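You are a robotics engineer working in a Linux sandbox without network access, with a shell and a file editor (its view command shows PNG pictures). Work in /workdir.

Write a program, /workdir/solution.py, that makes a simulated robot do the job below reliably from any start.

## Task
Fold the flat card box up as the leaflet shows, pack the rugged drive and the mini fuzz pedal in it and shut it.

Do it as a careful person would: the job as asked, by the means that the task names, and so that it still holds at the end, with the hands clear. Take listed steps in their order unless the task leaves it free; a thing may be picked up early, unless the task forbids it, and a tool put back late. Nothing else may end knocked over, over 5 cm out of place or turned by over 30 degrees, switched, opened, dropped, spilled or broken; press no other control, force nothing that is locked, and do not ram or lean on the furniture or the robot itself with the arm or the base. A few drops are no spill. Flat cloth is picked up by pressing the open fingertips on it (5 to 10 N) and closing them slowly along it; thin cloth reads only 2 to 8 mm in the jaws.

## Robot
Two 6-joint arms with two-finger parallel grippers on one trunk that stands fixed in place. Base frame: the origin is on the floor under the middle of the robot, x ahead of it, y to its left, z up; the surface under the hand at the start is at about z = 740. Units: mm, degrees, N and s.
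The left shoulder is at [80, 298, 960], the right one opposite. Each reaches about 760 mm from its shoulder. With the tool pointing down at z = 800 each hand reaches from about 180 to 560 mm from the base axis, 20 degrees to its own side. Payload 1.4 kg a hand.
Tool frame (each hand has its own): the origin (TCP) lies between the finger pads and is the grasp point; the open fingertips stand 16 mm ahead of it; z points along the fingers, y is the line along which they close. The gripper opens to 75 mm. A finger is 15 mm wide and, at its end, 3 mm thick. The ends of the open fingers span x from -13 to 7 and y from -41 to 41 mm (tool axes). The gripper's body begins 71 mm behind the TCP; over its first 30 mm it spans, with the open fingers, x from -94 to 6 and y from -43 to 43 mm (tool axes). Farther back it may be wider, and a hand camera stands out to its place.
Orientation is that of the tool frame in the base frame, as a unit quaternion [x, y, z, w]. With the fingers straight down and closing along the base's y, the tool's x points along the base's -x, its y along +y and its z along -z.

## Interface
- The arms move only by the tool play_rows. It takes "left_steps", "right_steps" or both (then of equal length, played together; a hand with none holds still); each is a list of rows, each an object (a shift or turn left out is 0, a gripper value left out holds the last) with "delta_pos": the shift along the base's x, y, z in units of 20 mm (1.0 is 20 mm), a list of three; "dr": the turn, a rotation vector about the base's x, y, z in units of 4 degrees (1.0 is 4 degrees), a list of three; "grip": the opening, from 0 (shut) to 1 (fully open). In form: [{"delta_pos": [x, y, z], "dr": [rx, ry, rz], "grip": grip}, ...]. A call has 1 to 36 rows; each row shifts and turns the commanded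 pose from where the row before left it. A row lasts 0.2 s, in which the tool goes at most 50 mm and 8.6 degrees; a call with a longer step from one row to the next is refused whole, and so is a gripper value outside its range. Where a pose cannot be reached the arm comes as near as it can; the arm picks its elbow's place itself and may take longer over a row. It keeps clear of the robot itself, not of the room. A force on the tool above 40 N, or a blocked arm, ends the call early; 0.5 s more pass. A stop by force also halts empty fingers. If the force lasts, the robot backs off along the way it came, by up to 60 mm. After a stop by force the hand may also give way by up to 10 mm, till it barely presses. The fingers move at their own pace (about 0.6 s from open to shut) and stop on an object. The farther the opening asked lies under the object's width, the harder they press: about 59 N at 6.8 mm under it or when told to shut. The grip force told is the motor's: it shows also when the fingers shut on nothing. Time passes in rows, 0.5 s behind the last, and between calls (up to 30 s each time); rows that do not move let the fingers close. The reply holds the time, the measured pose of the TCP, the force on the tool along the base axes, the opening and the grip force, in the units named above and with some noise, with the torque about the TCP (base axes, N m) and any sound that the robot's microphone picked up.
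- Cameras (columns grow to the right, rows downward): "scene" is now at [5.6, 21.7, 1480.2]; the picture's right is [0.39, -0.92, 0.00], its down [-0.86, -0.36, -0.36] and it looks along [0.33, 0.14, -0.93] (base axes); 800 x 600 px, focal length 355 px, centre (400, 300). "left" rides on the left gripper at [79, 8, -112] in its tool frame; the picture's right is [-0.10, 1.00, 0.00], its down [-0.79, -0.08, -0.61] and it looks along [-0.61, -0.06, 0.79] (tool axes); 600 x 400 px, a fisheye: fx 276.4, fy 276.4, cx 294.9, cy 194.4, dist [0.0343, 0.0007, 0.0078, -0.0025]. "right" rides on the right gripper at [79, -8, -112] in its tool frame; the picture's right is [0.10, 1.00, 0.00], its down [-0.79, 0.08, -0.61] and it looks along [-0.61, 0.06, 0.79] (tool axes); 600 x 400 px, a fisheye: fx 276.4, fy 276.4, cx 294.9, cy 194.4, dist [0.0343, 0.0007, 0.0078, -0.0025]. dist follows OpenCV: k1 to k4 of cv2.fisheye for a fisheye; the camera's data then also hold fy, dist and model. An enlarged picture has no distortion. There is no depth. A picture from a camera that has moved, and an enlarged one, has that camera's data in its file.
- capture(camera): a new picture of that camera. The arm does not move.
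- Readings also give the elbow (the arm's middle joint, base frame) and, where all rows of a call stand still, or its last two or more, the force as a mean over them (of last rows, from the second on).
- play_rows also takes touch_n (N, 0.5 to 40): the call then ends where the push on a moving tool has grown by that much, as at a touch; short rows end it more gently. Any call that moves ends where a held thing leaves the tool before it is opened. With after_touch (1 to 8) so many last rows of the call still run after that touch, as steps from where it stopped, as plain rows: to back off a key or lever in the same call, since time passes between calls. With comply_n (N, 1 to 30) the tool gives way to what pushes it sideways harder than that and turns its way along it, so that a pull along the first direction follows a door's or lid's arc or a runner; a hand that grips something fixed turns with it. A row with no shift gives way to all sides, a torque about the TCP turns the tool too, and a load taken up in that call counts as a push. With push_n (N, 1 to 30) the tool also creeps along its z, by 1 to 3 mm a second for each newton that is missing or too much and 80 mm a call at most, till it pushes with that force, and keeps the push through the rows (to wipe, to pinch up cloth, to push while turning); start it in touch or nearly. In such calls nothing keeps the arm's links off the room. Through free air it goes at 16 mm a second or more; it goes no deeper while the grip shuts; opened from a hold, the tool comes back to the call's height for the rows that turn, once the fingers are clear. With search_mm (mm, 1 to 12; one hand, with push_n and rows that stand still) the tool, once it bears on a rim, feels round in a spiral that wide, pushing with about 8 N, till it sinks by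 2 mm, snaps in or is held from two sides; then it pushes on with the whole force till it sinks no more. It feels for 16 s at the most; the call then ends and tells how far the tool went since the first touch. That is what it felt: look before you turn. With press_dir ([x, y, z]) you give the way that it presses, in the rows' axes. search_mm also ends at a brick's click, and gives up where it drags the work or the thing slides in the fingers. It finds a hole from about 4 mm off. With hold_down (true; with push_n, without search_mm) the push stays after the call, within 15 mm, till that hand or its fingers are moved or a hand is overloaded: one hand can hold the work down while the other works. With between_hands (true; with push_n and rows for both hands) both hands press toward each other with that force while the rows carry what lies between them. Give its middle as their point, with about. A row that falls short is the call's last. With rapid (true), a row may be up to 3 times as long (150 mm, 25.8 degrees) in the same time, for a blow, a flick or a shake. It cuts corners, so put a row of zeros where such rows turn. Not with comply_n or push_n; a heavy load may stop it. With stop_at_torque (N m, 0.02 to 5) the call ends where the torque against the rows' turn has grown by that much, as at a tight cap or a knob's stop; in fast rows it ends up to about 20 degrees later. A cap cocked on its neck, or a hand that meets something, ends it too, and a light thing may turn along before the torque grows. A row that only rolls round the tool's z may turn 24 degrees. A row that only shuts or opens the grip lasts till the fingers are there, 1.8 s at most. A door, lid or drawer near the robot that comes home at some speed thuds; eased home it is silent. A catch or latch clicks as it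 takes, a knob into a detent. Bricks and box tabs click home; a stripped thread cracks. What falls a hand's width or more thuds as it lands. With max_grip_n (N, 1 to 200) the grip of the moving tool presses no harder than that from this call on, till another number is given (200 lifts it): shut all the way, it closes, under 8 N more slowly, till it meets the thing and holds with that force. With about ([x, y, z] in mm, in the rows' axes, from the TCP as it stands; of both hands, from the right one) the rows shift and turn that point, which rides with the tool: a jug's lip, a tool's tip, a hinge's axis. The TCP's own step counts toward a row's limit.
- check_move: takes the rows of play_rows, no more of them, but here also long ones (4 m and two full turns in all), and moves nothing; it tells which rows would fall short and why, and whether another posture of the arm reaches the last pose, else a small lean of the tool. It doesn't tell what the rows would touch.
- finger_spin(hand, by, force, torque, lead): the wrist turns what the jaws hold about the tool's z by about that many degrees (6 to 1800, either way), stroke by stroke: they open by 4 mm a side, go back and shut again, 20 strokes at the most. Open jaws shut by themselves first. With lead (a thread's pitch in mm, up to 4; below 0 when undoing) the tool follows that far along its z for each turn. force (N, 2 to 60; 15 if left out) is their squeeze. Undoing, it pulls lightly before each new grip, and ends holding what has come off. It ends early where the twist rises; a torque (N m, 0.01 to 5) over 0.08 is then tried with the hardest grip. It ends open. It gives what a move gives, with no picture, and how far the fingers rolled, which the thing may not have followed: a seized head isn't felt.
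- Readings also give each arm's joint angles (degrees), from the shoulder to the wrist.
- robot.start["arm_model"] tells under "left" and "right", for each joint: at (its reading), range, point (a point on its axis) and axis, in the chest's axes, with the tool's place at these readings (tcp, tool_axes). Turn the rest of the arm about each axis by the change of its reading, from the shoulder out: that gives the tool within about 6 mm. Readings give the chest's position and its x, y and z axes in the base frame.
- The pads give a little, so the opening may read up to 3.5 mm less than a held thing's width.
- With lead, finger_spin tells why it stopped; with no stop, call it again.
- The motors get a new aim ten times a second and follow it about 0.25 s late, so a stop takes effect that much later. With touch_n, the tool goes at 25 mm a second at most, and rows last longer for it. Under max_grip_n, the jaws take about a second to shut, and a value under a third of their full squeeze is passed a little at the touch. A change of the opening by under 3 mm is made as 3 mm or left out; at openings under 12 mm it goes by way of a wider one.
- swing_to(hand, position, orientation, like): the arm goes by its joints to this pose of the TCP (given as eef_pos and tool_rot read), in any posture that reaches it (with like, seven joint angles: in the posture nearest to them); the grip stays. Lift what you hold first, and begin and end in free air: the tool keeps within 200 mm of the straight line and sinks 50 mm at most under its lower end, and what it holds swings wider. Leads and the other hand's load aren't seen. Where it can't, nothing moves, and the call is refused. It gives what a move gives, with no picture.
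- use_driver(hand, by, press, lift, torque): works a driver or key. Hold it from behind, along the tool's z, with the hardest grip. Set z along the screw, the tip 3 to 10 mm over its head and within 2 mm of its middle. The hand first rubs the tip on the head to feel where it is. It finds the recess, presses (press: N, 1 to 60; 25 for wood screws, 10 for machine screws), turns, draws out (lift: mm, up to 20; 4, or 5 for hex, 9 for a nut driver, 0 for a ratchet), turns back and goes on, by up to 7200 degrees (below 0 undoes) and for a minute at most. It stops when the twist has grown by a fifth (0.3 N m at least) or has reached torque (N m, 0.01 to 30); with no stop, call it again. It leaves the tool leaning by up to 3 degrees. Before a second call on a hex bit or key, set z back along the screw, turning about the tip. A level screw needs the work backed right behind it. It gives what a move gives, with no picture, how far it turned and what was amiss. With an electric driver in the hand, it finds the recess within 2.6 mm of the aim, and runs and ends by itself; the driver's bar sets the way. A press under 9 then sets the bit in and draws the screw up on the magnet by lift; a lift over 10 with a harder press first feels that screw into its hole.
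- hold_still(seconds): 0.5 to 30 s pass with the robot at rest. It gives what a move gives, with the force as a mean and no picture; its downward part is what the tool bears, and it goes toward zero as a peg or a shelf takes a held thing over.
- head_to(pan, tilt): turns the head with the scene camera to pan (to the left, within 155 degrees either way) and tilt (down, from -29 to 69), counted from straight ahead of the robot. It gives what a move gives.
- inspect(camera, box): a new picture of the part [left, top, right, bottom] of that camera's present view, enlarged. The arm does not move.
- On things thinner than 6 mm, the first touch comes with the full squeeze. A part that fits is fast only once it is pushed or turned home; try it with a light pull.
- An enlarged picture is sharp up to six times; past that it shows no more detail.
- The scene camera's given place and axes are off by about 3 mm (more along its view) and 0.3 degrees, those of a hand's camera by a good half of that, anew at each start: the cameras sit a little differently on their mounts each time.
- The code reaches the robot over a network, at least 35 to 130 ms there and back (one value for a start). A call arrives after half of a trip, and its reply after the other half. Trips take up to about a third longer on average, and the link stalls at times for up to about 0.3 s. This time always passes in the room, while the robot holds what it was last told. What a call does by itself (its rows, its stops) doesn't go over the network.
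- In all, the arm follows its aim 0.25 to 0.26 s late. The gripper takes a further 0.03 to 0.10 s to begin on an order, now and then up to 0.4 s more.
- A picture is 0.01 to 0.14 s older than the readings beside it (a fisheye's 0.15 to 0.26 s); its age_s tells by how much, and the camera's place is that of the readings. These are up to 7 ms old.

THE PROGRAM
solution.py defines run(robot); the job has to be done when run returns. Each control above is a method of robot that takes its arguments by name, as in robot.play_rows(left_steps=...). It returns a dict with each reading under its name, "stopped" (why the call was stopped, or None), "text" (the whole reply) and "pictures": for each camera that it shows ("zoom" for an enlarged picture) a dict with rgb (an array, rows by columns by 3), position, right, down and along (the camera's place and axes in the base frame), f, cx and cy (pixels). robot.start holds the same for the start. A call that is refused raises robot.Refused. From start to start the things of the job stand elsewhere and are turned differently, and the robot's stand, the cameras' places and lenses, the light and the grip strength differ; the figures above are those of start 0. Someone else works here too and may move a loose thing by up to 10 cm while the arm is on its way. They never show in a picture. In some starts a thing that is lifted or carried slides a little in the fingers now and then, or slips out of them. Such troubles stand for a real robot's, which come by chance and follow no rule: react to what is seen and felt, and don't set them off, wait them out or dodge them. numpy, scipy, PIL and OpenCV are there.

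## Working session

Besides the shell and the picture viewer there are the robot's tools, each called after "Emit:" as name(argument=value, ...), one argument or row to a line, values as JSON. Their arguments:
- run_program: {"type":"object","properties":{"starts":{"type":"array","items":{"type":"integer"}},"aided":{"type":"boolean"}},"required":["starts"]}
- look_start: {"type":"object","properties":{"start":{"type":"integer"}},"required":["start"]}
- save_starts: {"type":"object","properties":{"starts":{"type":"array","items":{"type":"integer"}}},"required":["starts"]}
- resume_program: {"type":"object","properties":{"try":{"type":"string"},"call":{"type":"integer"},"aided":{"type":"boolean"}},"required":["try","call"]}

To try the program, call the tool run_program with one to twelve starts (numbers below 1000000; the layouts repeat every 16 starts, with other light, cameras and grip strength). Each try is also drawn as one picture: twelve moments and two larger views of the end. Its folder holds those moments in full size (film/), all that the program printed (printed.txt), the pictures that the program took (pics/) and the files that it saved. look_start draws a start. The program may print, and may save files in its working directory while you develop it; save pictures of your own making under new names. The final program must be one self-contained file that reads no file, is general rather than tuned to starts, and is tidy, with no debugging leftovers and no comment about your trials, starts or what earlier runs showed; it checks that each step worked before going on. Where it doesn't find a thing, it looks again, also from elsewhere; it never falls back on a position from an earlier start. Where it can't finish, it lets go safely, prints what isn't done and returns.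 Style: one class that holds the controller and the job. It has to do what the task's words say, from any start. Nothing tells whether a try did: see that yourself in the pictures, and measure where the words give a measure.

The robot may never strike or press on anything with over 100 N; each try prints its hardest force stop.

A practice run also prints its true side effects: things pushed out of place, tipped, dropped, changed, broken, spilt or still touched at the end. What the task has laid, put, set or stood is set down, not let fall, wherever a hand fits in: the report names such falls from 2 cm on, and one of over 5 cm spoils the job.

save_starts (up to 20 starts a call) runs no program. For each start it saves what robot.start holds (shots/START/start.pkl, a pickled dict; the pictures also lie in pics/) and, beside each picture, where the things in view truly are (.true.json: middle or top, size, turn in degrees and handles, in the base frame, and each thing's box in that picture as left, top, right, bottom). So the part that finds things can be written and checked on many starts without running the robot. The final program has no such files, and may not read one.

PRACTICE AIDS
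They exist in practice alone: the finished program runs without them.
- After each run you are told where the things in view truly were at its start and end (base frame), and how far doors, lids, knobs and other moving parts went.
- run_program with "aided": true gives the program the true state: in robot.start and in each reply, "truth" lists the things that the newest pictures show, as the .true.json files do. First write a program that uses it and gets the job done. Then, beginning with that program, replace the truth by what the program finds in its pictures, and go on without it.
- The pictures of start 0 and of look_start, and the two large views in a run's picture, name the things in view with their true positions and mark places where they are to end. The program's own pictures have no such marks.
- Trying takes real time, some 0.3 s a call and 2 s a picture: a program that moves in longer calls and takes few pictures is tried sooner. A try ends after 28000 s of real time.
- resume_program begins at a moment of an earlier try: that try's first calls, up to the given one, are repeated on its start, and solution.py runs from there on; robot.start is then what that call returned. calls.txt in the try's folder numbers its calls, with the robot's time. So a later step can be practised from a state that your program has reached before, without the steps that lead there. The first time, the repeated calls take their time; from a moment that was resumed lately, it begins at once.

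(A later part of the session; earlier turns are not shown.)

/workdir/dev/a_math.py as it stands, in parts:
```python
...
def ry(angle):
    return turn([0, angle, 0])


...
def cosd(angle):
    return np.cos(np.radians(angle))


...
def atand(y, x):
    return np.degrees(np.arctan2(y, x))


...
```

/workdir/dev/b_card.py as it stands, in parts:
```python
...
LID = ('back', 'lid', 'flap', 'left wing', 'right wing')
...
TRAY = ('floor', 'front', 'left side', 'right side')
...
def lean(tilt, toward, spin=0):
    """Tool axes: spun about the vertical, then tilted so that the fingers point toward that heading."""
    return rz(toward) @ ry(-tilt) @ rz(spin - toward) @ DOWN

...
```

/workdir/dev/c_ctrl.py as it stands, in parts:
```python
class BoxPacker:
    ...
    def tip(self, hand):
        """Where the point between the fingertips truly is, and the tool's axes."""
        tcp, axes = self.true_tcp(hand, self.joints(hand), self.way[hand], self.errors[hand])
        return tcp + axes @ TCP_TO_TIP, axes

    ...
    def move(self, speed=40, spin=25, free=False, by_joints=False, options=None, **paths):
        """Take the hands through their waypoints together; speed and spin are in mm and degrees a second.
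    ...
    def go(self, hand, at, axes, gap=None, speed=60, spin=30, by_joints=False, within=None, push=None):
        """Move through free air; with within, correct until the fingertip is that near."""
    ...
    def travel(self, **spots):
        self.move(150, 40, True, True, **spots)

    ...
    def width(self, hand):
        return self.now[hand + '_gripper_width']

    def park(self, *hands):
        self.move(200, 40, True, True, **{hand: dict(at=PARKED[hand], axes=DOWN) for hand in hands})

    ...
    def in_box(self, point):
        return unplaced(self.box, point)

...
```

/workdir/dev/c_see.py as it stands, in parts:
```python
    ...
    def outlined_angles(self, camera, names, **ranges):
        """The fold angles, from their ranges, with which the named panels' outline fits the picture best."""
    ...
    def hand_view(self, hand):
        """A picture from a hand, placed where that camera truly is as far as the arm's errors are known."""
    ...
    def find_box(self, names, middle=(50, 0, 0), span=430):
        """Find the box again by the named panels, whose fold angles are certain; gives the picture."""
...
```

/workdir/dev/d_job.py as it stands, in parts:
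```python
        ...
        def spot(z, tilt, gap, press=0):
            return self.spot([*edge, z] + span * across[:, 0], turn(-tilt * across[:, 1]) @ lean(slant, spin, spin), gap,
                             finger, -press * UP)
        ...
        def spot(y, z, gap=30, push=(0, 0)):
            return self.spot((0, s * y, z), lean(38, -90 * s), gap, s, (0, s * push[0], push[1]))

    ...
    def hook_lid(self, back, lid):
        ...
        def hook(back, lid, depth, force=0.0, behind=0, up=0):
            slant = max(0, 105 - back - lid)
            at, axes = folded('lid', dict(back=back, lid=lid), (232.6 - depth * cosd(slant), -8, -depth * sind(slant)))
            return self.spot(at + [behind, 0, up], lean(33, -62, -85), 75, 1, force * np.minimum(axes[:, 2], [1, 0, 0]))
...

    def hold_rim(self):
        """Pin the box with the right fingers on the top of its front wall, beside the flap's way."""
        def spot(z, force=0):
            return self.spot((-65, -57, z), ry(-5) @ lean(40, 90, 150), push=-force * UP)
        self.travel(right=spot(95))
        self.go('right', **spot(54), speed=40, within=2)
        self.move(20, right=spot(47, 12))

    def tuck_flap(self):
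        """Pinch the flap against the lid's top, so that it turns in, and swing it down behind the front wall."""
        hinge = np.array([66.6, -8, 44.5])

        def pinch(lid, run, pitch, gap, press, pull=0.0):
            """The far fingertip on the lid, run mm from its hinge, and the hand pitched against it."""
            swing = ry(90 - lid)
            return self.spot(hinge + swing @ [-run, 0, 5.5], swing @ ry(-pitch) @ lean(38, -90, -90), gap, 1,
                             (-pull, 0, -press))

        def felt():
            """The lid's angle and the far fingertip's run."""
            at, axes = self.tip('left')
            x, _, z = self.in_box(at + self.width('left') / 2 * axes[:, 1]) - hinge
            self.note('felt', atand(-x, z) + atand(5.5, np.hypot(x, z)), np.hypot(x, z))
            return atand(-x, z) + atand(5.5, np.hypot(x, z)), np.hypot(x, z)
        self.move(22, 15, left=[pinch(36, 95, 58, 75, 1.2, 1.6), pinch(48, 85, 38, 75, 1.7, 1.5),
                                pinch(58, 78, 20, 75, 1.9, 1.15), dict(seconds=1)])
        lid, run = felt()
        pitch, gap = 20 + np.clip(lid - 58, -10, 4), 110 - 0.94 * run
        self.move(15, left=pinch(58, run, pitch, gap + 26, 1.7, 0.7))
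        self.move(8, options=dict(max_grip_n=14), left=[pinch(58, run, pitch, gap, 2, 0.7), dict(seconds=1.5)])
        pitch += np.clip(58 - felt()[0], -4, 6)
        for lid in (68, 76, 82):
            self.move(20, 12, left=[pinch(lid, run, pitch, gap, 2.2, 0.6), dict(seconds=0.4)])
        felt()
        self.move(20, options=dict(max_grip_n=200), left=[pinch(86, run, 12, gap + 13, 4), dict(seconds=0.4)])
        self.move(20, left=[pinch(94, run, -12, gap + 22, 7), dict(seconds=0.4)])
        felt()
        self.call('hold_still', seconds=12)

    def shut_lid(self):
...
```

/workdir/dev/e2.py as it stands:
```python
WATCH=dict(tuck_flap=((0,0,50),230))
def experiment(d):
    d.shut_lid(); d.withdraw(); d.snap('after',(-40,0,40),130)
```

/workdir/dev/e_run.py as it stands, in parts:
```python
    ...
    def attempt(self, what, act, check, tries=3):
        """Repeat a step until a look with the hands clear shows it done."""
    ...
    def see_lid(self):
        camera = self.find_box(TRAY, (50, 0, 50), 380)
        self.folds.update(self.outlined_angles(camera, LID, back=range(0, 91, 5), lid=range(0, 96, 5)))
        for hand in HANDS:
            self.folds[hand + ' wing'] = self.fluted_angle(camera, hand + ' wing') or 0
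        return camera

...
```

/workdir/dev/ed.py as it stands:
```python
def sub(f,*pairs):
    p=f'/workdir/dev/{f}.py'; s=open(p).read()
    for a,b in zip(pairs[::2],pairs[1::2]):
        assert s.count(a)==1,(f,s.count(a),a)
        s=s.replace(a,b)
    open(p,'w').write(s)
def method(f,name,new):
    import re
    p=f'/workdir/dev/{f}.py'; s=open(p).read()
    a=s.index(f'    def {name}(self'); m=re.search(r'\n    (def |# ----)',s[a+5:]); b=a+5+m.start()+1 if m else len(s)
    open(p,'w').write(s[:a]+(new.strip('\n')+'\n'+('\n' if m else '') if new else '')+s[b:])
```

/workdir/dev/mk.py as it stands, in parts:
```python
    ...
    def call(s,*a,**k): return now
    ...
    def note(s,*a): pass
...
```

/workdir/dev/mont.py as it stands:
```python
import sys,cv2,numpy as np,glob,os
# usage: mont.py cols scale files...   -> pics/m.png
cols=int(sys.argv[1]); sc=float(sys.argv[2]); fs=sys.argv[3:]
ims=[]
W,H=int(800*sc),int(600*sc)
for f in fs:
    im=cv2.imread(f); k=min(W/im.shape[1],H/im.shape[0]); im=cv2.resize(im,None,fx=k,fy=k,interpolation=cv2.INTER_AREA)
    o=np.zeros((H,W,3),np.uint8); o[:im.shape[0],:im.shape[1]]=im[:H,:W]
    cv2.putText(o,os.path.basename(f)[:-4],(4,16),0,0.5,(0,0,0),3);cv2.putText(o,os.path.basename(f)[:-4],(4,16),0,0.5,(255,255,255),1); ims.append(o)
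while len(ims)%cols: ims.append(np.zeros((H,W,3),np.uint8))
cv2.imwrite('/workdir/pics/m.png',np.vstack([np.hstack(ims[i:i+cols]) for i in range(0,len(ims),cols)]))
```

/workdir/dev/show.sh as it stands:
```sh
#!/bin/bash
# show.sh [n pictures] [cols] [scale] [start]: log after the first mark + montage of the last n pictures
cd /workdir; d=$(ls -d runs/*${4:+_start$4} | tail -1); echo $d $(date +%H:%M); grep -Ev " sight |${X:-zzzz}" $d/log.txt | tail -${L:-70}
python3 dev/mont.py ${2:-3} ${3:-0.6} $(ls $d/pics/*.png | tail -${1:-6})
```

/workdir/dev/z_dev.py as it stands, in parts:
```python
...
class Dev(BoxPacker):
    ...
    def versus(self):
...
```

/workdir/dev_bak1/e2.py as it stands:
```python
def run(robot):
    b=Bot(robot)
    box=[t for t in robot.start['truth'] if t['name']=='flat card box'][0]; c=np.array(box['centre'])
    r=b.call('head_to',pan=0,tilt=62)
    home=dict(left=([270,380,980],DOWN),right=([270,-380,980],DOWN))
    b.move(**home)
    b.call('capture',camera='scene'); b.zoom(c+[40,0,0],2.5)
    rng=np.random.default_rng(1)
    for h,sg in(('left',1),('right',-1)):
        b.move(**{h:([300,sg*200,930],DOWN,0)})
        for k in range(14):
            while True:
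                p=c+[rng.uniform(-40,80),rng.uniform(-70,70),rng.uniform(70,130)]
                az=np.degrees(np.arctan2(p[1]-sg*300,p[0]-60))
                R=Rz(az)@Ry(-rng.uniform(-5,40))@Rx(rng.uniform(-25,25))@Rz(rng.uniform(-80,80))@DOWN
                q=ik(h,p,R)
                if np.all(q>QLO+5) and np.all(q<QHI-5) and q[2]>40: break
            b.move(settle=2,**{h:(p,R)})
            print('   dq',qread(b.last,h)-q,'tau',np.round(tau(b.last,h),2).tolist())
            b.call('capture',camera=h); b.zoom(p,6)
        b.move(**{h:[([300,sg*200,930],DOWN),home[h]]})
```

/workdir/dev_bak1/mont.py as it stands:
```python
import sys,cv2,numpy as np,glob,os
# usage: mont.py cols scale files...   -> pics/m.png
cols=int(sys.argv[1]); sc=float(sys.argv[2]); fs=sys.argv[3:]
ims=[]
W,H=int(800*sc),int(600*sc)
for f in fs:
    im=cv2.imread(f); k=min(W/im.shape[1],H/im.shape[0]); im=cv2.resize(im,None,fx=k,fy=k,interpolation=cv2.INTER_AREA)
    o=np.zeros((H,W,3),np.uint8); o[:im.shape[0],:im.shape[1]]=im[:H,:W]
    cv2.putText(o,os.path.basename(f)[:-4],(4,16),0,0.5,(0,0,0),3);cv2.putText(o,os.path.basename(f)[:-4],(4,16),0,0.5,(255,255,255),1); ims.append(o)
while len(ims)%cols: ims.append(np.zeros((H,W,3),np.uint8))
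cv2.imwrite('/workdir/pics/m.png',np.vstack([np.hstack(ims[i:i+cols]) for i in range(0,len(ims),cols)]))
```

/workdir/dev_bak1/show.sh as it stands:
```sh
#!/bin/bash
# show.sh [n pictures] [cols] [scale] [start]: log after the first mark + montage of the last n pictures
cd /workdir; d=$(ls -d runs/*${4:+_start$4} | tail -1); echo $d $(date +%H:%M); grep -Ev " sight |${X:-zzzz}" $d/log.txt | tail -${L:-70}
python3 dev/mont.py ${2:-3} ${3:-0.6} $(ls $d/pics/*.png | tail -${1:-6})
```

Emit:
resume_program(
  try="085_start9",
  call=466,
  aided=true,
)

```text
start 9: the program ran to its end; ended at 1010 s after 30 calls; force stops 0; side effects: none; picture: runs/095_start9/film.png
truly, at the start (base frame, mm): flat card box middle [394.0, 47.0, 741.0], turned -71.0 degrees; rugged drive middle [507.0, -165.0, 749.0], turned 179.0 degrees; flat card box inside top [396.0, 48.0, 743.0], turned -71.0 degrees; mini fuzz pedal middle [299.0, -156.0, 756.0], turned -137.0 degrees; dust brush middle [500.0, -255.0, 776.0], turned -90.0 degrees; duster middle [386.0, -344.0, 756.0], its own corners [[372.0, -228.0, 742.0], [313.0, -317.0, 741.0], [302.0, -437.0, 741.0], [453.0, -351.0, 741.0]], 29% lying open; swab tube middle [500.0, -315.0, 780.0], turned -90.0 degrees; flat card box left front ear middle [272.0, 124.0, 741.0], turned to -0.0 degrees (shut 90.0, open 0.0); flat card box left side middle [357.0, 154.0, 741.0], turned to 0.0 degrees (shut 90.0, open 0.0); flat card box right front ear middle [346.0, -89.0, 741.0], turned to -0.0 degrees (shut 90.0, open 0.0); flat card box front wall middle [311.0, 18.0, 741.0], turned to -0.0 degrees (shut 90.0, open 0.0); flat card box wall top middle [287.0, 10.0, 741.0], turned to -0.0 degrees (shut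 90.0, open 0.0); flat card box inner wall middle [264.0, 2.0, 741.0], turned to -0.0 degrees (shut 90.0, open 0.0); flat card box right side middle [431.0, -59.0, 741.0], turned to 0.0 degrees (shut 90.0, open 0.0); flat card box left back ear middle [440.0, 183.0, 741.0], turned to 0.0 degrees (shut 90.0, open 0.0); flat card box back wall middle [478.0, 77.0, 741.0], turned to -0.0 degrees (shut 90.0, open 0.0)
truly, at the end (base frame, mm): flat card box middle [383.0, 67.0, 741.0], turned -89.0 degrees; rugged drive middle [382.0, 97.0, 752.0], turned -89.0 degrees; flat card box inside top [385.0, 67.0, 743.0], turned -89.0 degrees; mini fuzz pedal middle [389.0, 30.0, 759.0], turned 91.0 degrees; cleaner bottle cap middle [241.0, -420.0, 748.0], turned 90.0 degrees; folded teal t-shirt middle [365.0, 457.0, 771.0], turned -89.0 degrees; duster middle [386.0, -344.0, 756.0], its own corners [[372.0, -228.0, 742.0], [313.0, -317.0, 741.0], [302.0, -437.0, 741.0], [453.0, -351.0, 741.0]], 29% lying open; folded teal t-shirt middle [373.0, 462.0, 750.0], turned -91.0 degrees; head cleaner bottle middle [495.0, -435.0, 780.0], turned -90.0 degrees; swab tube middle [500.0, -315.0, 780.0], turned -90.0 degrees; flat card box left front ear middle [319.0, 131.0, 763.0], turned to 89.5 degrees (shut 90.0, open 0.0); flat card box left side middle [382.0, 159.0, 763.0], turned to 89.4 degrees (shut 90.0, open 0.0); flat card box left lid wing middle [459.0, 152.0, 838.0], turned to 103.3 degrees (shut 90.0, open 0.0); dust brush middle [500.0, -255.0, 776.0], turned -90.0 degrees; caddy middle [364.0, -600.0, 766.0], turned -90.0 degrees; flat card box wall top middle [320.0, 66.0, 784.0], turned to 91.3 degrees (shut 90.0, open 0.0)
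truly, parts that move: flat card box left front ear turns from 90 (shut) to 0 (open) degrees: -0 at the start, -0 to 90.3 on the way, 89.5 at the end; flat card box left side turns from 90 (shut) to 0 (open) degrees: 0 at the start, 0 to 89.4 on the way, 89.4 at the end; flat card box right front ear turns from 90 (shut) to 0 (open) degrees: -0 at the start, -0 to 90.1 on the way, 90 at the end; flat card box front wall turns from 90 (shut) to 0 (open) degrees: -0 at the start, -0 to 90.6 on the way, 89.3 at the end; flat card box wall top turns from 90 (shut) to 0 (open) degrees: -0 at the start, -0 to 91.3 on the way, 91.3 at the end; flat card box inner wall turns from 90 (shut) to 0 (open) degrees: -0 at the start, -0 to 100.9 on the way, 87.7 at the end; flat card box right side turns from 90 (shut) to 0 (open) degrees: 0 at the start, 0 to 89.4 on the way, 89.4 at the end; flat card box left back ear turns from 90 (shut) to 0 (open) degrees: 0 at the start, 0 to 93.1 on the way, 89.1 at the end
```

```bash
cd /workdir && X="mv (travel|go|rise|park|carry|set_down|pack|hook|hold)" dev/show.sh 8 4 0.4
```

```text
runs/095_start9 09:34
473   mv tuck_flap l [-30.4  -7.7  97.6] err [ 2.9  0.3 -0.7] F [-7.2  0.9  0.3] w 74.9
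474 SNAP  B=91 I=90 lb=93 lw=103 L=56 fl=75 T=88 box=[383, 68, 741],1,t0
474 felt 56.9 75.7
475   mv tuck_flap l [-28.5  -8.1  96.4] err [-2.3 -0.1 -0.3] F [-9.5  1.   2.1] w 65.1
476 SNAP  L=59 T=89
477   mv tuck_flap l [-23.9  -7.9  94.2] err [-10.3   0.1   0.5] F [-10.5   0.8   3.1] w 40.2
478 SNAP  B=90 lb=92 L=63 fl=83
478 felt 61.8 83.8
479   mv tuck_flap l [-26.5  -7.5  86.7] err [-5.7  0.5  6.4] F [ 7.3 -0.4  4. ] w 40.2
480 SNAP  B=85 L=72 fl=77
481   mv tuck_flap l [-29.7  -8.9  84.3] err [-4.8 -0.9 16.5] F [ 4.8  2.3 10.7] w 40.2
482 SNAP  B=84 lb=89 L=73 fl=75 rb=89 T=90
483   mv tuck_flap l [-33.5 -17.6  83.3] err [-6.6 -9.6 25.3] F [-0.9  5.1 15.2] w 38.8
484 SNAP  I=89 box=[383, 67, 741],1,t0
484 felt 66.8 90.4
485   mv tuck_flap l [-32.5 -19.3  78.1] err [  1.7 -11.3  26.4] F [ 1.3  4.6 16.1] w 52.5
486 SNAP  I=88 fl=76 T=91
487   mv tuck_flap l [-22.1 -31.2  77.1] err [ 17.3 -23.2  28.2] F [-8.4  1.  15.9] w 62.3
488 SNAP  
488 felt 66.8 65.3
491   mv withdraw l [-23.4 -33.1  84.3] err  F [-1.9  0.7 -0.5] w 74.9
496 SNAP after 
496 === MARK end t 1009.5
```

View /workdir/pics/m.png

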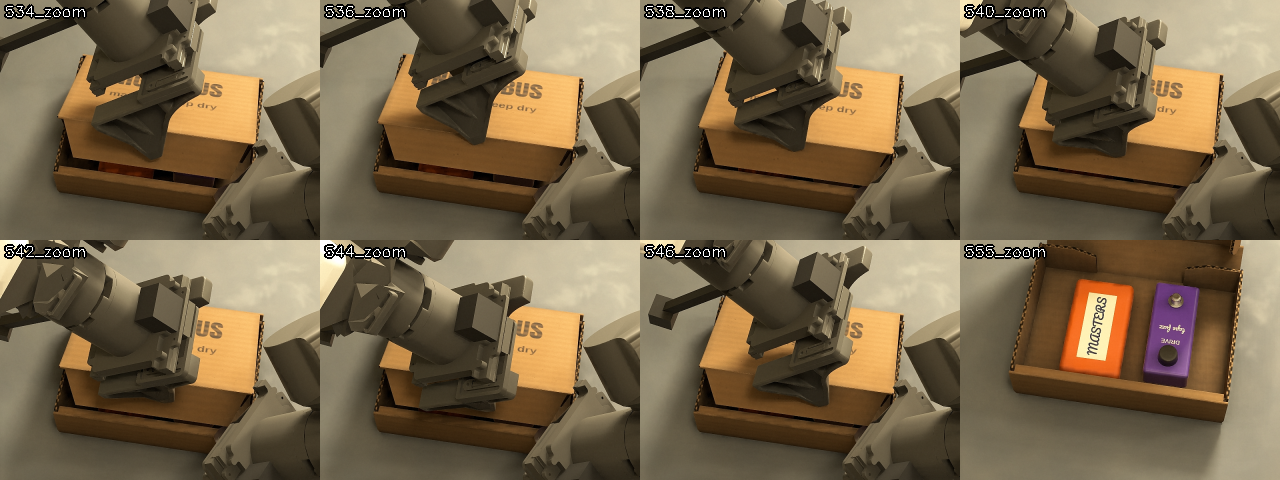

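```bash
cd /workdir
cat > /tmp/p.py <<'EOF'
exec(open('/workdir/dev/ed.py').read())
sub('d_job',"(-65, -57, z), ry(-5)","(-64, -69, z), ry(-5)","spot(47, 12)","spot(47, 13)","cosd(slant), -8,","cosd(slant), -12,")
method('d_job','tuck_flap','''
    def tuck_flap(self):
        """Hold the lid down with the far finger, turn the flap in with the near one, and swing it behind the front wall."""
        hinge = np.array([68.5, -20, 44.5])

        def pinch(lid, run, pitch, gap, press, shove=0.0):
            """The far fingertip on the lid, run mm from its hinge, and the hand pitched against it."""
            swing = ry(90 - lid)
            return self.spot(hinge + swing @ [-run, 0, 5.5], swing @ ry(-pitch) @ lean(38, -90, -90), gap, 1,
                             (shove, 0, -press))

        def felt():
            """The lid's angle and the far fingertip's run."""
            at, axes = self.tip('left')
            x, _, z = self.in_box(at + self.width('left') / 2 * axes[:, 1]) - hinge
            self.note('felt', atand(-x, z) + atand(5.5, np.hypot(x, z)), np.hypot(x, z))
            return atand(-x, z) + atand(5.5, np.hypot(x, z)), np.hypot(x, z)
        self.move(22, 15, left=[pinch(36, 98, 60, 75, 1.2, -1.6), pinch(52, 92, 40, 75, 1.7, -1.4),
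                                pinch(68, 86, 23, 75, 1.8, -0.5), dict(seconds=1)])
        felt()
        self.move(15, left=pinch(68, 86, 25, 52, 1.8, 0.8))
        self.move(8, left=[pinch(69, 86, 27, 38, 2.5, 2.2), dict(seconds=1)])
        felt()
        for lid, pitch in ((75, 26), (81, 22)):
            self.move(15, 12, left=[pinch(lid, 86, pitch, 38, 2.5, 2.2), dict(seconds=0.4)])
        felt()
        self.move(20, left=[pinch(85, 86, 10, 46, 4, 0.5), dict(seconds=0.4)])
        self.move(20, left=[pinch(94, 86, -12, 55, 7), dict(seconds=0.4)])
        felt()
        self.call('hold_still', seconds=12)
''')
EOF
python3 /tmp/p.py; python3 dev/mk.py dev/e2.py 085_start9 close
```

```text
resume call 466
```

Emit:
resume_program(
  try="085_start9",
  call=466,
  aided=true,
)

```text
start 9: the program ran to its end; ended at 1007 s after 28 calls; force stops 0; side effects: none; picture: runs/096_start9/film.png
truly, at the start (base frame, mm): flat card box middle [394.0, 47.0, 741.0], turned -71.0 degrees; rugged drive middle [507.0, -165.0, 749.0], turned 179.0 degrees; flat card box inside top [396.0, 48.0, 743.0], turned -71.0 degrees; mini fuzz pedal middle [299.0, -156.0, 756.0], turned -137.0 degrees; dust brush middle [500.0, -255.0, 776.0], turned -90.0 degrees; duster middle [386.0, -344.0, 756.0], its own corners [[372.0, -228.0, 742.0], [313.0, -317.0, 741.0], [302.0, -437.0, 741.0], [453.0, -351.0, 741.0]], 29% lying open; swab tube middle [500.0, -315.0, 780.0], turned -90.0 degrees; flat card box left front ear middle [272.0, 124.0, 741.0], turned to -0.0 degrees (shut 90.0, open 0.0); flat card box left side middle [357.0, 154.0, 741.0], turned to 0.0 degrees (shut 90.0, open 0.0); flat card box right front ear middle [346.0, -89.0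, 741.0], turned to -0.0 degrees (shut 90.0, open 0.0); flat card box front wall middle [311.0, 18.0, 741.0], turned to -0.0 degrees (shut 90.0, open 0.0); flat card box wall top middle [287.0, 10.0, 741.0], turned to -0.0 degrees (shut 90.0, open 0.0); flat card box inner wall middle [264.0, 2.0, 741.0], turned to -0.0 degrees (shut 90.0, open 0.0); flat card box right side middle [431.0, -59.0, 741.0], turned to 0.0 degrees (shut 90.0, open 0.0); flat card box left back ear middle [440.0, 183.0, 741.0], turned to 0.0 degrees (shut 90.0, open 0.0); flat card box back wall middle [478.0, 77.0, 741.0], turned to -0.0 degrees (shut 90.0, open 0.0)
truly, at the end (base frame, mm): flat card box middle [383.0, 68.0, 741.0], turned -89.0 degrees; rugged drive middle [382.0, 97.0, 752.0], turned -89.0 degrees; flat card box inside top [384.0, 68.0, 743.0], turned -89.0 degrees; mini fuzz pedal middle [388.0, 30.0, 759.0], turned 91.0 degrees; cleaner bottle cap middle [241.0, -420.0, 748.0], turned 90.0 degrees; folded teal t-shirt middle [365.0, 457.0, 771.0], turned -89.0 degrees; duster middle [386.0, -344.0, 756.0], its own corners [[372.0, -228.0, 742.0], [313.0, -317.0, 741.0], [302.0, -437.0, 741.0], [453.0, -351.0, 741.0]], 29% lying open; folded teal t-shirt middle [373.0, 462.0, 750.0], turned -91.0 degrees; head cleaner bottle middle [495.0, -435.0, 780.0], turned -90.0 degrees; swab tube middle [500.0, -315.0, 780.0], turned -90.0 degrees; flat card box left front ear middle [318.0, 131.0, 763.0], turned to 89.5 degrees (shut 90.0, open 0.0); flat card box left side middle [381.0, 159.0, 763.0], turned to 89.7 degrees (shut 90.0, open 0.0); flat card box left lid wing middle [386.0, 151.0, 766.0], turned to 102.6 degrees (shut 90.0, open 0.0); dust brush middle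 [500.0, -255.0, 776.0], turned -90.0 degrees; caddy middle [364.0, -600.0, 766.0], turned -90.0 degrees; flat card box wall top middle [319.0, 66.0, 784.0], turned to 91.5 degrees (shut 90.0, open 0.0)
truly, parts that move: flat card box left front ear turns from 90 (shut) to 0 (open) degrees: -0 at the start, -0 to 90 on the way, 89.5 at the end; flat card box left side turns from 90 (shut) to 0 (open) degrees: 0 at the start, 0 to 89.7 on the way, 89.7 at the end; flat card box right front ear turns from 90 (shut) to 0 (open) degrees: -0 at the start, -0 to 90.1 on the way, 89.9 at the end; flat card box front wall turns from 90 (shut) to 0 (open) degrees: -0 at the start, -0 to 90.6 on the way, 89.3 at the end; flat card box wall top turns from 90 (shut) to 0 (open) degrees: -0 at the start, -0 to 91.5 on the way, 91.5 at the end; flat card box inner wall turns from 90 (shut) to 0 (open) degrees: -0 at the start, -0 to 100.9 on the way, 87.5 at the end; flat card box right side turns from 90 (shut) to 0 (open) degrees: 0 at the start, 0 to 89.7 on the way, 89.7 at the end; flat card box left back ear turns from 90 (shut) to 0 (open) degrees: 0 at the start, 0 to 93 on the way, 89.3 at the end
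```

```bash
cd /workdir && X="mv (travel|go|rise|park|carry|set_down|pack|hook)" dev/show.sh 8 4 0.4; python3 dev/mk.py dev/e2.py 090_start1 close
```

```text
runs/096_start9 09:36
469   mv hold_rim r [-67.1 -77.4  44. ] err [-3.1 -8.4 -3. ] F [-1.5 -4.9 21. ] w 0.0
473   mv tuck_flap l [-47.3 -16.5  79.4] err [-0.6  3.5 -1.8] F [1.5 1.6 4.5] w 74.9
474 SNAP  B=91 lb=93 lw=103 L=68 fl=75 T=90 box=[382, 68, 741],1,t0
474 felt 69.5 85.9
475   mv tuck_flap l [-34.7 -18.4  79.3] err [ 0.5  1.6 -1.2] F [-8.4  2.2  3. ] w 52.1
476 SNAP  B=90 lb=92
477   mv tuck_flap l [-26.9 -17.1  77. ] err [ 1.8  2.9 -1.4] F [ 4.2 -2.6  1.2] w 38.1
478 SNAP  B=85 lb=89 L=75 fl=105 rb=89 box=[383, 68, 741],1,t0
478 felt 69.4 83.9
479   mv tuck_flap l [-30.4 -17.4  67.3] err [ 1.4  2.6 -1.2] F [ 5.6 -2.6 -0.2] w 38.1
480 SNAP  B=86 L=80
481   mv tuck_flap l [-33.  -17.4  58. ] err [ 1.1  2.6 -1.1] F [-0.4  0.4  5.9] w 38.1
482 SNAP  L=85 fl=103
482 felt 81.6 84.9
483   mv tuck_flap l [-32.7 -17.9  52.8] err [ 6.9  2.1 -2.7] F [-6.   2.2  2.7] w 46.2
484 SNAP  B=87 I=89 L=89 fl=90
485   mv tuck_flap l [-29.3 -16.3  47.5] err [15.6  3.7 -0.3] F [-6.4  1.3  9. ] w 55.6
486 SNAP  I=88 ls=90 L=96 fl=84 rb=90 rs=90 T=92
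486 felt 93.8 70.1
489   mv withdraw l [-29.1 -15.2  82.8] err  F [-1.2 -0.2 -0.1] w 74.9
494 SNAP after 
494 === MARK end t 1006.6
resume call 497
```

Emit:
resume_program(
  try="090_start1",
  call=497,
  aided=true,
)

```text
start 1: the program ran to its end; ended at 1070 s after 29 calls; force stops 0; side effects: none; picture: runs/097_start1/film.png
truly, at the start (base frame, mm): flat card box middle [404.0, 133.0, 741.0], turned -67.0 degrees; rugged drive middle [525.0, -71.0, 749.0], turned -58.0 degrees; flat card box inside top [406.0, 134.0, 743.0], turned -67.0 degrees; mini fuzz pedal middle [345.0, -71.0, 756.0], turned -123.0 degrees; flat card box left side middle [359.0, 237.0, 741.0], turned to 0.0 degrees (shut 90.0, open 0.0); flat card box left front ear middle [276.0, 201.0, 741.0], turned to -0.0 degrees (shut 90.0, open 0.0); flat card box front wall middle [323.0, 98.0, 741.0], turned to -0.0 degrees (shut 90.0, open 0.0); flat card box left back ear middle [440.0, 272.0, 741.0], turned to 0.0 degrees (shut 90.0, open 0.0); flat card box wall top middle [300.0, 89.0, 741.0], turned to -0.0 degrees (shut 90.0, open 0.0); cleaner bottle cap middle [291.0, -320.0, 748.0], turned 90.0 degrees; flat card box inner wall middle [278.0, 79.0, 741.0], turned to -0.0 degrees (shut 90.0, open 0.0); flat card box back wall middle [485.0, 168.0, 741.0], turned to -0.0 degrees (shut 90.0, open 0.0); caddy middle [414.0, -500.0, 766.0], turned -90.0 degrees; flat card box left lid wing middle [523.0, 297.0, 741.0], turned to 0.0 degrees (shut 90.0, open 0.0); flat card box right side middle [449.0, 30.0, 741.0], turned to 0.0 degrees (shut 90.0, open 0.0); flat card box right front ear middle [366.0, -6.0, 741.0], turned to -0.0 degrees (shut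 90.0, open 0.0)
truly, at the end (base frame, mm): flat card box middle [384.0, 77.0, 741.0], turned -90.0 degrees; rugged drive middle [388.0, 109.0, 752.0], turned -89.0 degrees; flat card box inside top [386.0, 77.0, 743.0], turned -90.0 degrees; mini fuzz pedal middle [388.0, 37.0, 759.0], turned 90.0 degrees; cleaner bottle cap middle [291.0, -320.0, 748.0], turned 90.0 degrees; duster middle [436.0, -244.0, 755.0], its own corners [[422.0, -128.0, 742.0], [363.0, -217.0, 741.0], [352.0, -337.0, 741.0], [504.0, -250.0, 741.0]], 29% lying open; folded teal t-shirt middle [414.0, 557.0, 771.0], turned -89.0 degrees; flat card box left front ear middle [321.0, 142.0, 763.0], turned to 89.5 degrees (shut 90.0, open 0.0); flat card box left side middle [384.0, 169.0, 763.0], turned to 88.9 degrees (shut 90.0, open 0.0); caddy middle [414.0, -500.0, 766.0], turned -90.0 degrees; flat card box left lid wing middle [460.0, 161.0, 837.0], turned to 102.6 degrees (shut 90.0, open 0.0); folded teal t-shirt middle [423.0, 562.0, 750.0], turned -91.0 degrees; head cleaner bottle middle [545.0, -335.0, 780.0], turned -90.0 degrees; flat card box wall top middle [321.0, 77.0, 785.0], turned to 86.7 degrees (shut 90.0, open 0.0); flat card box lid flap middle [458.0, 77.0, 906.0], turned to 53.2 degrees (shut 90.0, open 0.0); flat card box left back ear middle [448.0, 145.0, 763.0], turned to 88.8 degrees (shut 90.0, open 0.0)
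truly, parts that move: flat card box left side turns from 90 (shut) to 0 (open) degrees: 0 at the start, 0 to 88.9 on the way, 88.9 at the end; flat card box left front ear turns from 90 (shut) to 0 (open) degrees: -0 at the start, -0 to 90.8 on the way, 89.5 at the end; flat card box front wall turns from 90 (shut) to 0 (open) degrees: -0 at the start, -0 to 90.6 on the way, 89.3 at the end; flat card box left back ear turns from 90 (shut) to 0 (open) degrees: 0 at the start, 0 to 94.4 on the way, 88.8 at the end; flat card box wall top turns from 90 (shut) to 0 (open) degrees: -0 at the start, -0 to 86.7 on the way, 86.7 at the end; flat card box inner wall turns from 90 (shut) to 0 (open) degrees: -0 at the start, -0 to 101.3 on the way, 95 at the end; flat card box back wall turns from 90 (shut) to 0 (open) degrees: -0 at the start, -0 to 90.8 on the way, 48.8 at the end; flat card box left lid wing turns from 90 (shut) to 0 (open) degrees: 0 at the start, 0 to 103.5 on the way, 102.6 at the end
```

```bash
cd /workdir && X="mv (travel|go|rise|park|carry|set_down|pack|hook)" dev/show.sh 8 4 0.4
```

```text
runs/097_start1 09:37
501   mv hold_rim r [-69.  -74.6  43.8] err [-5.  -5.6 -3.2] F [-2.4 -0.9 19.3] w 0.0
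505   mv tuck_flap l [-48.  -18.3  78.4] err [-1.4  1.7 -2.7] F [1.8 1.8 5.9] w 74.4
506 SNAP  B=91 F=90 lb=94 lf=90 lw=103 ls=89 L=68 fl=53 rb=94 rw=103 rs=89 T=84 box=[383, 78, 741],1,t0
506 felt 70.3 86.4
507   mv tuck_flap l [-40.3 -17.8  76.7] err [-5.1  2.2 -3.8] F [-8.5  1.2  3.9] w 51.7
508 SNAP  L=71 fl=57
509   mv tuck_flap l [-38.2 -17.9  75.1] err [-9.5  2.1 -3.3] F [ 4.3 -1.7  3. ] w 37.8
510 SNAP  B=85 lb=89 L=78 fl=54 rb=89 box=[384, 78, 741],1,t0
510 felt 73.5 93.4
511   mv tuck_flap l [-41.3 -24.3  73.8] err [-9.5 -4.3  5.4] F [1.1 0.4 5.8] w 38.1
512 SNAP  L=79 T=85
513   mv tuck_flap l [-42.5 -37.   73.2] err [ -8.4 -17.   14.1] F [-5.9  1.1 15.2] w 38.3
514 SNAP  F=89 T=86 box=[384, 78, 741],0,t0
514 felt 73.9 97.8
515   mv tuck_flap l [-38.4 -39.9  72.2] err [  1.2 -19.9  16.8] F [-9.1 -0.3  9.2] w 46.4
516 SNAP  box=[384, 77, 741],0,t0
517   mv tuck_flap l [-32.5 -38.8  72.1] err [ 12.5 -18.8  24.3] F [-8.5  2.2 16.1] w 54.3
518 SNAP  fl=53
518 felt 75.2 78.1
521   mv withdraw l [-34.7 -39.6  82. ] err  F [-1.4 -0.3 -0.3] w 74.8
526 SNAP after T=87
526 === MARK end t 1069.5
```

```bash
cd /workdir
cat > /tmp/p.py <<'EOF'
exec(open('/workdir/dev/ed.py').read())
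method('d_job','tuck_flap','''
    def tuck_flap(self):
        """Hold the lid down with the far finger, turn the flap in with the near one, and swing it behind the front wall."""
        hinge = np.array([68.5, -20, 44.5])

        def pinch(lid, pitch, gap, press, shove=0.0, run=86):
            """The far fingertip on the lid, run mm from its hinge, and the hand pitched against it."""
            swing = ry(90 - lid)
            return self.spot(hinge + swing @ [-run, 0, 5.5], swing @ ry(-pitch) @ lean(38, -90, -90), gap, 1,
                             (shove, 0, -press))

        def check(least):
            at, axes = self.tip('left')
            x, _, z = self.in_box(at + self.width('left') / 2 * axes[:, 1]) - hinge
            self.note('felt', atand(-x, z - 5.5), np.hypot(x, z))
            if atand(-x, z - 5.5) < least:
                raise RuntimeError('the lid does not go down')
        self.move(22, 15, left=[pinch(36, 60, 75, 1.2, -1.6, 98), pinch(52, 42, 75, 1.7, -1.4, 92),
                                pinch(67, 27, 75, 1.8, -0.5), dict(seconds=1)])
        check(58)
        self.move(15, left=pinch(67, 27, 54, 1.8, 1))
        self.move(8, left=[pinch(69, 27, 38, 2.5, 2.4), dict(seconds=0.6)])
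        self.move(15, 12, left=[pinch(75, 26, 38, 2.5, 2.4), pinch(81, 22, 38, 2.5, 2.4), dict(seconds=0.4)])
        check(74)
        self.move(20, left=[pinch(85, 10, 46, 4, 0.5), pinch(94, -12, 55, 7), dict(seconds=0.4)])
        self.call('hold_still', seconds=12)
        check(86)
''')
method('e_run','close','''
    def close(self):
        def shut():
            self.see_lid()
            if self.folds['back'] + self.folds['lid'] < 140:
                return False
            self.travel(left=self.spot((-25, 135, 75), lean(0, 0, -90), 75))
            self.folds.update(back=88, flap=86)
            self.folds.update(self.outlined_angles(self.hand_view('left'), ('lid', 'right side'), lid=range(70, 95, 2)))
            self.park('left')
            return self.folds['lid'] >= 88
        self.attempt('shutting the lid', self.shut_lid, shut, 4)
''')
EOF
python3 /tmp/p.py; cat > dev/e2.py <<'EOF'
WATCH=dict(tuck_flap=((0,0,50),230),hook_lid=((50,0,50),330))
def experiment(d):
    d.see_lid(); d.note(d.versus()); d.close()
EOF
python3 dev/mk.py dev/e2.py 094_start1 end
```

```text
resume call 531
DRY EXC [('experiment', 1596), ('close', 1476), ('attempt', 1551), ('attempt', 1346)] RuntimeError('it did not work')
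```

Emit:
resume_program(
  try="094_start1",
  call=531,
  aided=true,
)

```text
start 1: the program ran to its end; ended at 1319 s after 111 calls; force stops 0; side effects: none; picture: runs/098_start1/film.png
truly, at the start (base frame, mm): flat card box middle [404.0, 133.0, 741.0], turned -67.0 degrees; rugged drive middle [525.0, -71.0, 749.0], turned -58.0 degrees; flat card box inside top [406.0, 134.0, 743.0], turned -67.0 degrees; mini fuzz pedal middle [345.0, -71.0, 756.0], turned -123.0 degrees; flat card box left side middle [359.0, 237.0, 741.0], turned to 0.0 degrees (shut 90.0, open 0.0); flat card box left front ear middle [276.0, 201.0, 741.0], turned to -0.0 degrees (shut 90.0, open 0.0); flat card box front wall middle [323.0, 98.0, 741.0], turned to -0.0 degrees (shut 90.0, open 0.0); flat card box left back ear middle [440.0, 272.0, 741.0], turned to 0.0 degrees (shut 90.0, open 0.0); flat card box wall top middle [300.0, 89.0, 741.0], turned to -0.0 degrees (shut 90.0, open 0.0); cleaner bottle cap middle [291.0, -320.0, 748.0], turned 90.0 degrees; flat card box inner wall middle [278.0, 79.0, 741.0], turned to -0.0 degrees (shut 90.0, open 0.0); flat card box back wall middle [485.0, 168.0, 741.0], turned to -0.0 degrees (shut 90.0, open 0.0); caddy middle [414.0, -500.0, 766.0], turned -90.0 degrees; flat card box left lid wing middle [523.0, 297.0, 741.0], turned to 0.0 degrees (shut 90.0, open 0.0); flat card box right side middle [449.0, 30.0, 741.0], turned to 0.0 degrees (shut 90.0, open 0.0); flat card box right front ear middle [366.0, -6.0, 741.0], turned to -0.0 degrees (shut 90.0, open 0.0)
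truly, at the end (base frame, mm): flat card box middle [388.0, 76.0, 741.0], turned -91.0 degrees; rugged drive middle [388.0, 108.0, 752.0], turned -89.0 degrees; flat card box inside top [389.0, 76.0, 743.0], turned -91.0 degrees; mini fuzz pedal middle [390.0, 35.0, 759.0], turned 88.0 degrees; cleaner bottle cap middle [291.0, -320.0, 748.0], turned 90.0 degrees; duster middle [436.0, -244.0, 755.0], its own corners [[422.0, -128.0, 742.0], [363.0, -217.0, 741.0], [352.0, -337.0, 741.0], [504.0, -250.0, 741.0]], 29% lying open; folded teal t-shirt middle [414.0, 557.0, 771.0], turned -89.0 degrees; flat card box left side middle [390.0, 167.0, 763.0], turned to 89.8 degrees (shut 90.0, open 0.0); caddy middle [414.0, -500.0, 766.0], turned -90.0 degrees; flat card box left lid wing middle [459.0, 158.0, 837.0], turned to 102.4 degrees (shut 90.0, open 0.0); folded teal t-shirt middle [423.0, 562.0, 750.0], turned -91.0 degrees; head cleaner bottle middle [545.0, -335.0, 780.0], turned -90.0 degrees; flat card box wall top middle [324.0, 77.0, 784.0], turned to 94.7 degrees (shut 90.0, open 0.0); flat card box lid flap middle [449.0, 74.0, 901.0], turned to 67.4 degrees (shut 90.0, open 0.0); flat card box front wall middle [321.0, 77.0, 763.0], turned to 89.3 degrees (shut 90.0, open 0.0); flat card box inner wall middle [328.0, 77.0, 763.0], turned to 84.3 degrees (shut 90.0, open 0.0)
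truly, parts that move: flat card box left side turns from 90 (shut) to 0 (open) degrees: 0 at the start, 0 to 89.8 on the way, 89.8 at the end; flat card box left front ear turns from 90 (shut) to 0 (open) degrees: -0 at the start, -0 to 90 on the way, 89.5 at the end; flat card box front wall turns from 90 (shut) to 0 (open) degrees: -0 at the start, -0 to 90.7 on the way, 89.3 at the end; flat card box left back ear turns from 90 (shut) to 0 (open) degrees: 0 at the start, 0 to 107.1 on the way, 89.1 at the end; flat card box wall top turns from 90 (shut) to 0 (open) degrees: -0 at the start, -0 to 95 on the way, 94.7 at the end; flat card box inner wall turns from 90 (shut) to 0 (open) degrees: -0 at the start, -0 to 93.9 on the way, 84.3 at the end; flat card box back wall turns from 90 (shut) to 0 (open) degrees: -0 at the start, -0 to 90.8 on the way, 50.7 at the end; flat card box left lid wing turns from 90 (shut) to 0 (open) degrees: 0 at the start, 0 to 107.8 on the way, 102.4 at the end
shutting the lid: the lid does not go down
shutting the lid: the lid does not go down
shutting the lid: the lid does not go down
shutting the lid: the lid does not go down
EXC
```

```bash
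cd /workdir && X="mv (travel|go|rise|park|carry|set_down|pack)" dev/show.sh 8 4 0.4
```

```text
runs/098_start1 09:43
570   mv tuck_flap l [-51.7 -15.   76.8] err [-5.8  5.  -3.8] F [1.4 1.  4.1] w 75.0
571 SNAP  B=85 L=76
571 felt 71.1 89.4
572   mv tuck_flap l [-34.  -16.2  79.4] err [ 1.4  3.8 -1.9] F [-7.5  2.4  1. ] w 53.9
573 SNAP  B=84 L=74
574   mv tuck_flap l [-32.2 -15.4  76.6] err [-3.5  4.6 -1.9] F [-3.3 -0.4  6.1] w 38.5
575 SNAP  B=85 F=90 L=76 fl=81
576   mv tuck_flap l [-35.3 -22.6  69.7] err [-1.2 -2.6 10.6] F [-3.2  5.8 16.7] w 39.4
577 SNAP  L=79 fl=80 box=[385, 76, 741],0,t0
577 felt 74.3 89.5
578   mv tuck_flap l [-26.9 -28.5  68.9] err [18.  -8.5 21.1] F [-7.5  3.6 16. ] w 55.0
579 SNAP  fl=75 T=93
580 felt 76.7 71.4
580 TROUBLE [('shut_lid', 1330), ('tuck_flap', 1325), ('check', 1315)] RuntimeError('the lid does not go down')
581 SNAP trouble F=89 L=80 fl=71 box=[386, 76, 741],-1,t0
582   mv withdraw l [-33.8 -29.7  69.3] err  F [-5.7  2.3 15.8] w 74.6
587 box [385.3  75.   -0.8] 0.8
587 CHECK shutting the lid False ls=90/89 rs=90/88 lf=90/0 rf=90/0 lb=89/95 rb=89/94 F=89/89 T=93/85 I=87/95 B=85/65 L=80/30 fl=68/73 lw=103/0 rw=103/0 box [385.3  75.   -0.8] err [-0.7 -1.   0.2] t0
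587 === MARK a22 t 1196.8
587 TRY shutting the lid
591   mv hold_rim r [-69.1 -76.7  42.9] err [-5.1 -7.7 -4.1] F [-1.  -4.1 20.2] w 0.0
593   mv hook_lid l [ 68.3 -14.4 134.8] err [-1.4  2.9 -0. ] F [-0.3 -1.2  4.1] w 74.8
594 SNAP  B=51 F=91 I=86 L=46 fl=68
595   mv hook_lid l [-18.4 -12.9 117.3] err [ -9.9   4.5 -10.3] F [ 7.5 -3.3  0.3] w 74.8
596 SNAP  B=72 L=58
597   mv tuck_flap l [-51.3 -14.1  73.6] err [-5.4  5.9 -7. ] F [1.  1.7 4.2] w 74.8
598 SNAP  B=85 lb=90 L=78 rb=90
598 felt 73.1 87.9
599   mv tuck_flap l [-32.4 -16.1  79. ] err [ 3.   3.9 -2.3] F [-8.4  1.   1.6] w 53.9
600 SNAP  B=84 L=74
601   mv tuck_flap l [-31.8 -15.   75.3] err [-3.1  5.  -3.1] F [-3.1 -0.6  6.5] w 38.1
602 SNAP  B=85 F=90 lb=89 L=77 fl=84 rb=89
603   mv tuck_flap l [-34.5 -21.4  69.3] err [-0.4 -1.4 10.2] F [-3.   6.4 17.5] w 39.4
604 SNAP  I=85 L=79 rw=102 T=94
604 felt 74.4 88.6
605   mv tuck_flap l [-26.2 -28.8  68.9] err [18.7 -8.8 21. ] F [-6.6  3.2 17.7] w 55.0
606 SNAP  lw=102 fl=77 box=[387, 76, 741],-1,t0
607 felt 76.1 70.9
607 TROUBLE [('shut_lid', 1330), ('tuck_flap', 1325), ('check', 1315)] RuntimeError('the lid does not go down')
608 SNAP trouble F=89 L=80 fl=74 T=95
609   mv withdraw l [-32.5 -29.9  69.9] err  F [-6.7  3.1 16.8] w 74.4
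614 box [386.2  76.4  -0.9] 0.7
614 CHECK shutting the lid False ls=90/89 rs=90/88 lf=90/0 rf=90/0 lb=89/95 rb=89/94 F=89/89 T=95/85 I=85/95 B=85/10 L=80/85 fl=68/73 lw=102/95 rw=102/99 box [386.2  76.4  -0.9] err [-0.8  0.4  0.1] t0
614 === MARK a23 t 1257.0
614 TRY shutting the lid
619   mv hold_rim r [-71.5 -77.9  42.2] err [-7.5 -8.9 -4.8] F [-3.3 -5.4 22.4] w 0.0
621   mv hook_lid l [ 95.4 -15.7 101.3] err [ 1.5  1.6 -2. ] F [ 0.1 -1.8  4. ] w 74.8
622 SNAP  B=48 F=90 L=46 fl=68 T=94 box=[387, 76, 742],-1,t0
623   mv hook_lid l [-15.7 -14.  119. ] err [-7.2  3.3 -8.6] F [ 8.6 -2.9 -0.6] w 74.8
624 SNAP  B=72 L=57
625   mv tuck_flap l [-51.6 -14.9  74.9] err [-5.7  5.1 -5.7] F [1.1 2.4 5.2] w 74.8
626 SNAP  B=85 lb=90 L=77 rb=90 box=[387, 76, 741],-1,t0
626 felt 72.2 88.8
627   mv tuck_flap l [-32.3 -16.6  78.4] err [ 3.1  3.4 -2.8] F [-7.5  1.8  1.6] w 53.9
628 SNAP  B=84 L=74
629   mv tuck_flap l [-32.  -16.2  74.7] err [-3.2  3.8 -3.8] F [-1.6 -0.1  6.9] w 37.8
630 SNAP  B=85 lb=89 L=77 fl=83 rb=89
631   mv tuck_flap l [-34.2 -21.8  69.3] err [-0.1 -1.8 10.2] F [-4.4  5.5 17.7] w 39.2
632 SNAP  L=79 fl=84
632 felt 74.4 88.3
633   mv tuck_flap l [-26.5 -28.7  69.2] err [18.4 -8.7 21.4] F [-6.7  3.1 16.7] w 54.3
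634 SNAP  F=89 I=84 fl=77 T=95 box=[388, 76, 741],-1,t0
635 felt 76.1 71.4
635 TROUBLE [('shut_lid', 1330), ('tuck_flap', 1325), ('check', 1315)] RuntimeError('the lid does not go down')
636 SNAP trouble L=80 fl=75 box=[388, 75, 741],-1,t0
637   mv withdraw l [-31.9 -30.3  69.6] err  F [-3.7  1.8 16.8] w 74.6
642 box [387.   76.   -1.1] 0.7
642 CHECK shutting the lid False ls=90/89 rs=90/88 lf=90/0 rf=90/0 lb=89/95 rb=89/94 F=89/89 T=95/85 I=84/95 B=85/10 L=80/85 fl=67/73 lw=102/95 rw=102/99 box [387.   76.   -1.1] err [-1.   0.  -0.1] t0
642 EXC [('experiment', 1596), ('close', 1476), ('attempt', 1551), ('attempt', 1346)] RuntimeError('it did not work')
642 === MARK end t 1319.1
```

View /workdir/pics/m.png

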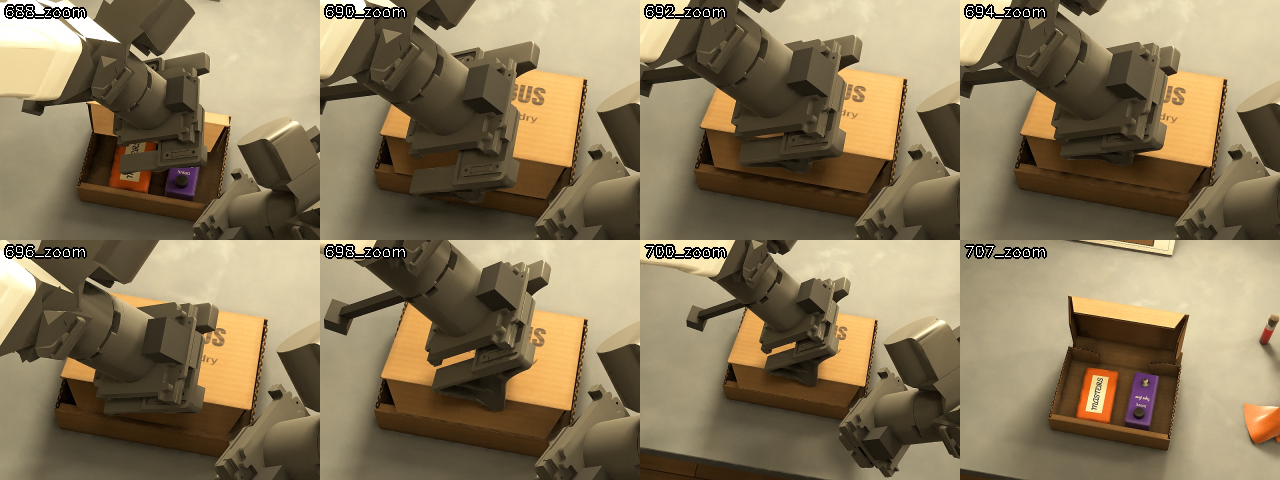

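```bash
cd /workdir && cat > /tmp/p.py <<'EOF'
exec(open('/workdir/dev/ed.py').read())
method('d_job','hold_rim','''
    def hold_rim(self):
        """Pin the box with the right fingers on the top of its front wall, beside the flap's way."""
        def spot(z, push=(0, 0, 0)):
            return self.spot((-63.5, -73, z), ry(-5) @ lean(40, 90, 150), push=push)
        self.travel(right=spot(95))
        self.go('right', **spot(54), speed=40, within=2)
        self.move(15, right=[spot(48), dict(spot(47, (1, 1.5, -12)), seconds=1)])
''')
method('d_job','tuck_flap','''
    def tuck_flap(self):
        """Hold the lid down with the far finger, turn the flap in with the near one, and swing it behind the front wall."""
        hinge = np.array([70, -20, 44.5])

        def pinch(lid, pitch, gap, press, shove=0.0, run=78):
            """The far fingertip on the lid, run mm from its hinge, and the hand pitched against it."""
            swing = ry(90 - lid)
            return self.spot(hinge + swing @ [-run, 0, 5.5], swing @ ry(-pitch) @ lean(38, -90, -90), gap, 1,
                             (shove, 0, -press))

        def felt():
            """The lid's angle and the far fingertip's run."""
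            at, axes = self.tip('left')
            x, _, z = self.in_box(at + self.width('left') / 2 * axes[:, 1]) - hinge
            self.note('felt', atand(-x, z) + atand(5.5, np.hypot(x, z)), np.hypot(x, z))
            return atand(-x, z) + atand(5.5, np.hypot(x, z)), np.hypot(x, z)
        self.move(22, 15, left=[pinch(35, 60, 75, 1.1, -1.5, 98), pinch(51, 42, 75, 1.5, -1.2, 90),
                                pinch(66, 26, 75, 1.6, -0.4, 80), dict(seconds=1)])
        press = 1.8 + np.clip(0.4 * (66 - felt()[0]), -1.3, 1.5)
        self.move(15, left=pinch(66, 26, 66, press, 0.8))
        for shove in (2.2, 3.2, 4.2, 5):
            self.move(8, left=[pinch(67, 31, 48, press, shove), dict(seconds=0.6)])
            if felt()[1] < 80:
                break
        self.move(15, 12, left=[pinch(lid, pitch, 48, press + 0.6, shove) for lid, pitch in ((74, 30), (81, 25))]
                  + [dict(seconds=0.4)])
        if felt()[0] < 75:
            raise RuntimeError('the flap does not go in')
        self.move(20, left=[pinch(85, 10, 54, 4, 0.5, 82), pinch(94, -12, 60, 7, -1, 84), dict(seconds=0.4)])
        self.call('hold_still', seconds=12)
''')
method('e_run','see_lid','''
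    def see_lid(self, back=(47,), lid=range(-6, 70, 3)):
        camera = self.find_box(TRAY, (50, 0, 50), 380)
        self.folds.update(self.outlined_angles(camera, LID, back=back, lid=lid))
        return camera
''')
sub('e_run',"""            self.see_lid()
            if self.folds['back'] + self.folds['lid'] < 140:""","""            self.see_lid((48, 88), range(0, 93, 4))
            if self.folds['back'] + self.folds['lid'] < 140:
                self.see_lid()""")
EOF
python3 /tmp/p.py; cat > dev/e2.py <<'EOF'
WATCH=dict(tuck_flap=((0,0,50),230))
def experiment(d):
    d.see_lid(); d.note(d.versus()); d.attempt=lambda w,a,c,n: Dev.attempt(d,w,a,c,1); d.close()
EOF
python3 dev/mk.py dev/e2.py 094_start1 end
```

```text
resume call 531
DRY EXC [('experiment', 1599), ('close', 1479), ('<lambda>', 1599), ('attempt', 1554), ('attempt', 1350)] RuntimeError('it did not work')
```

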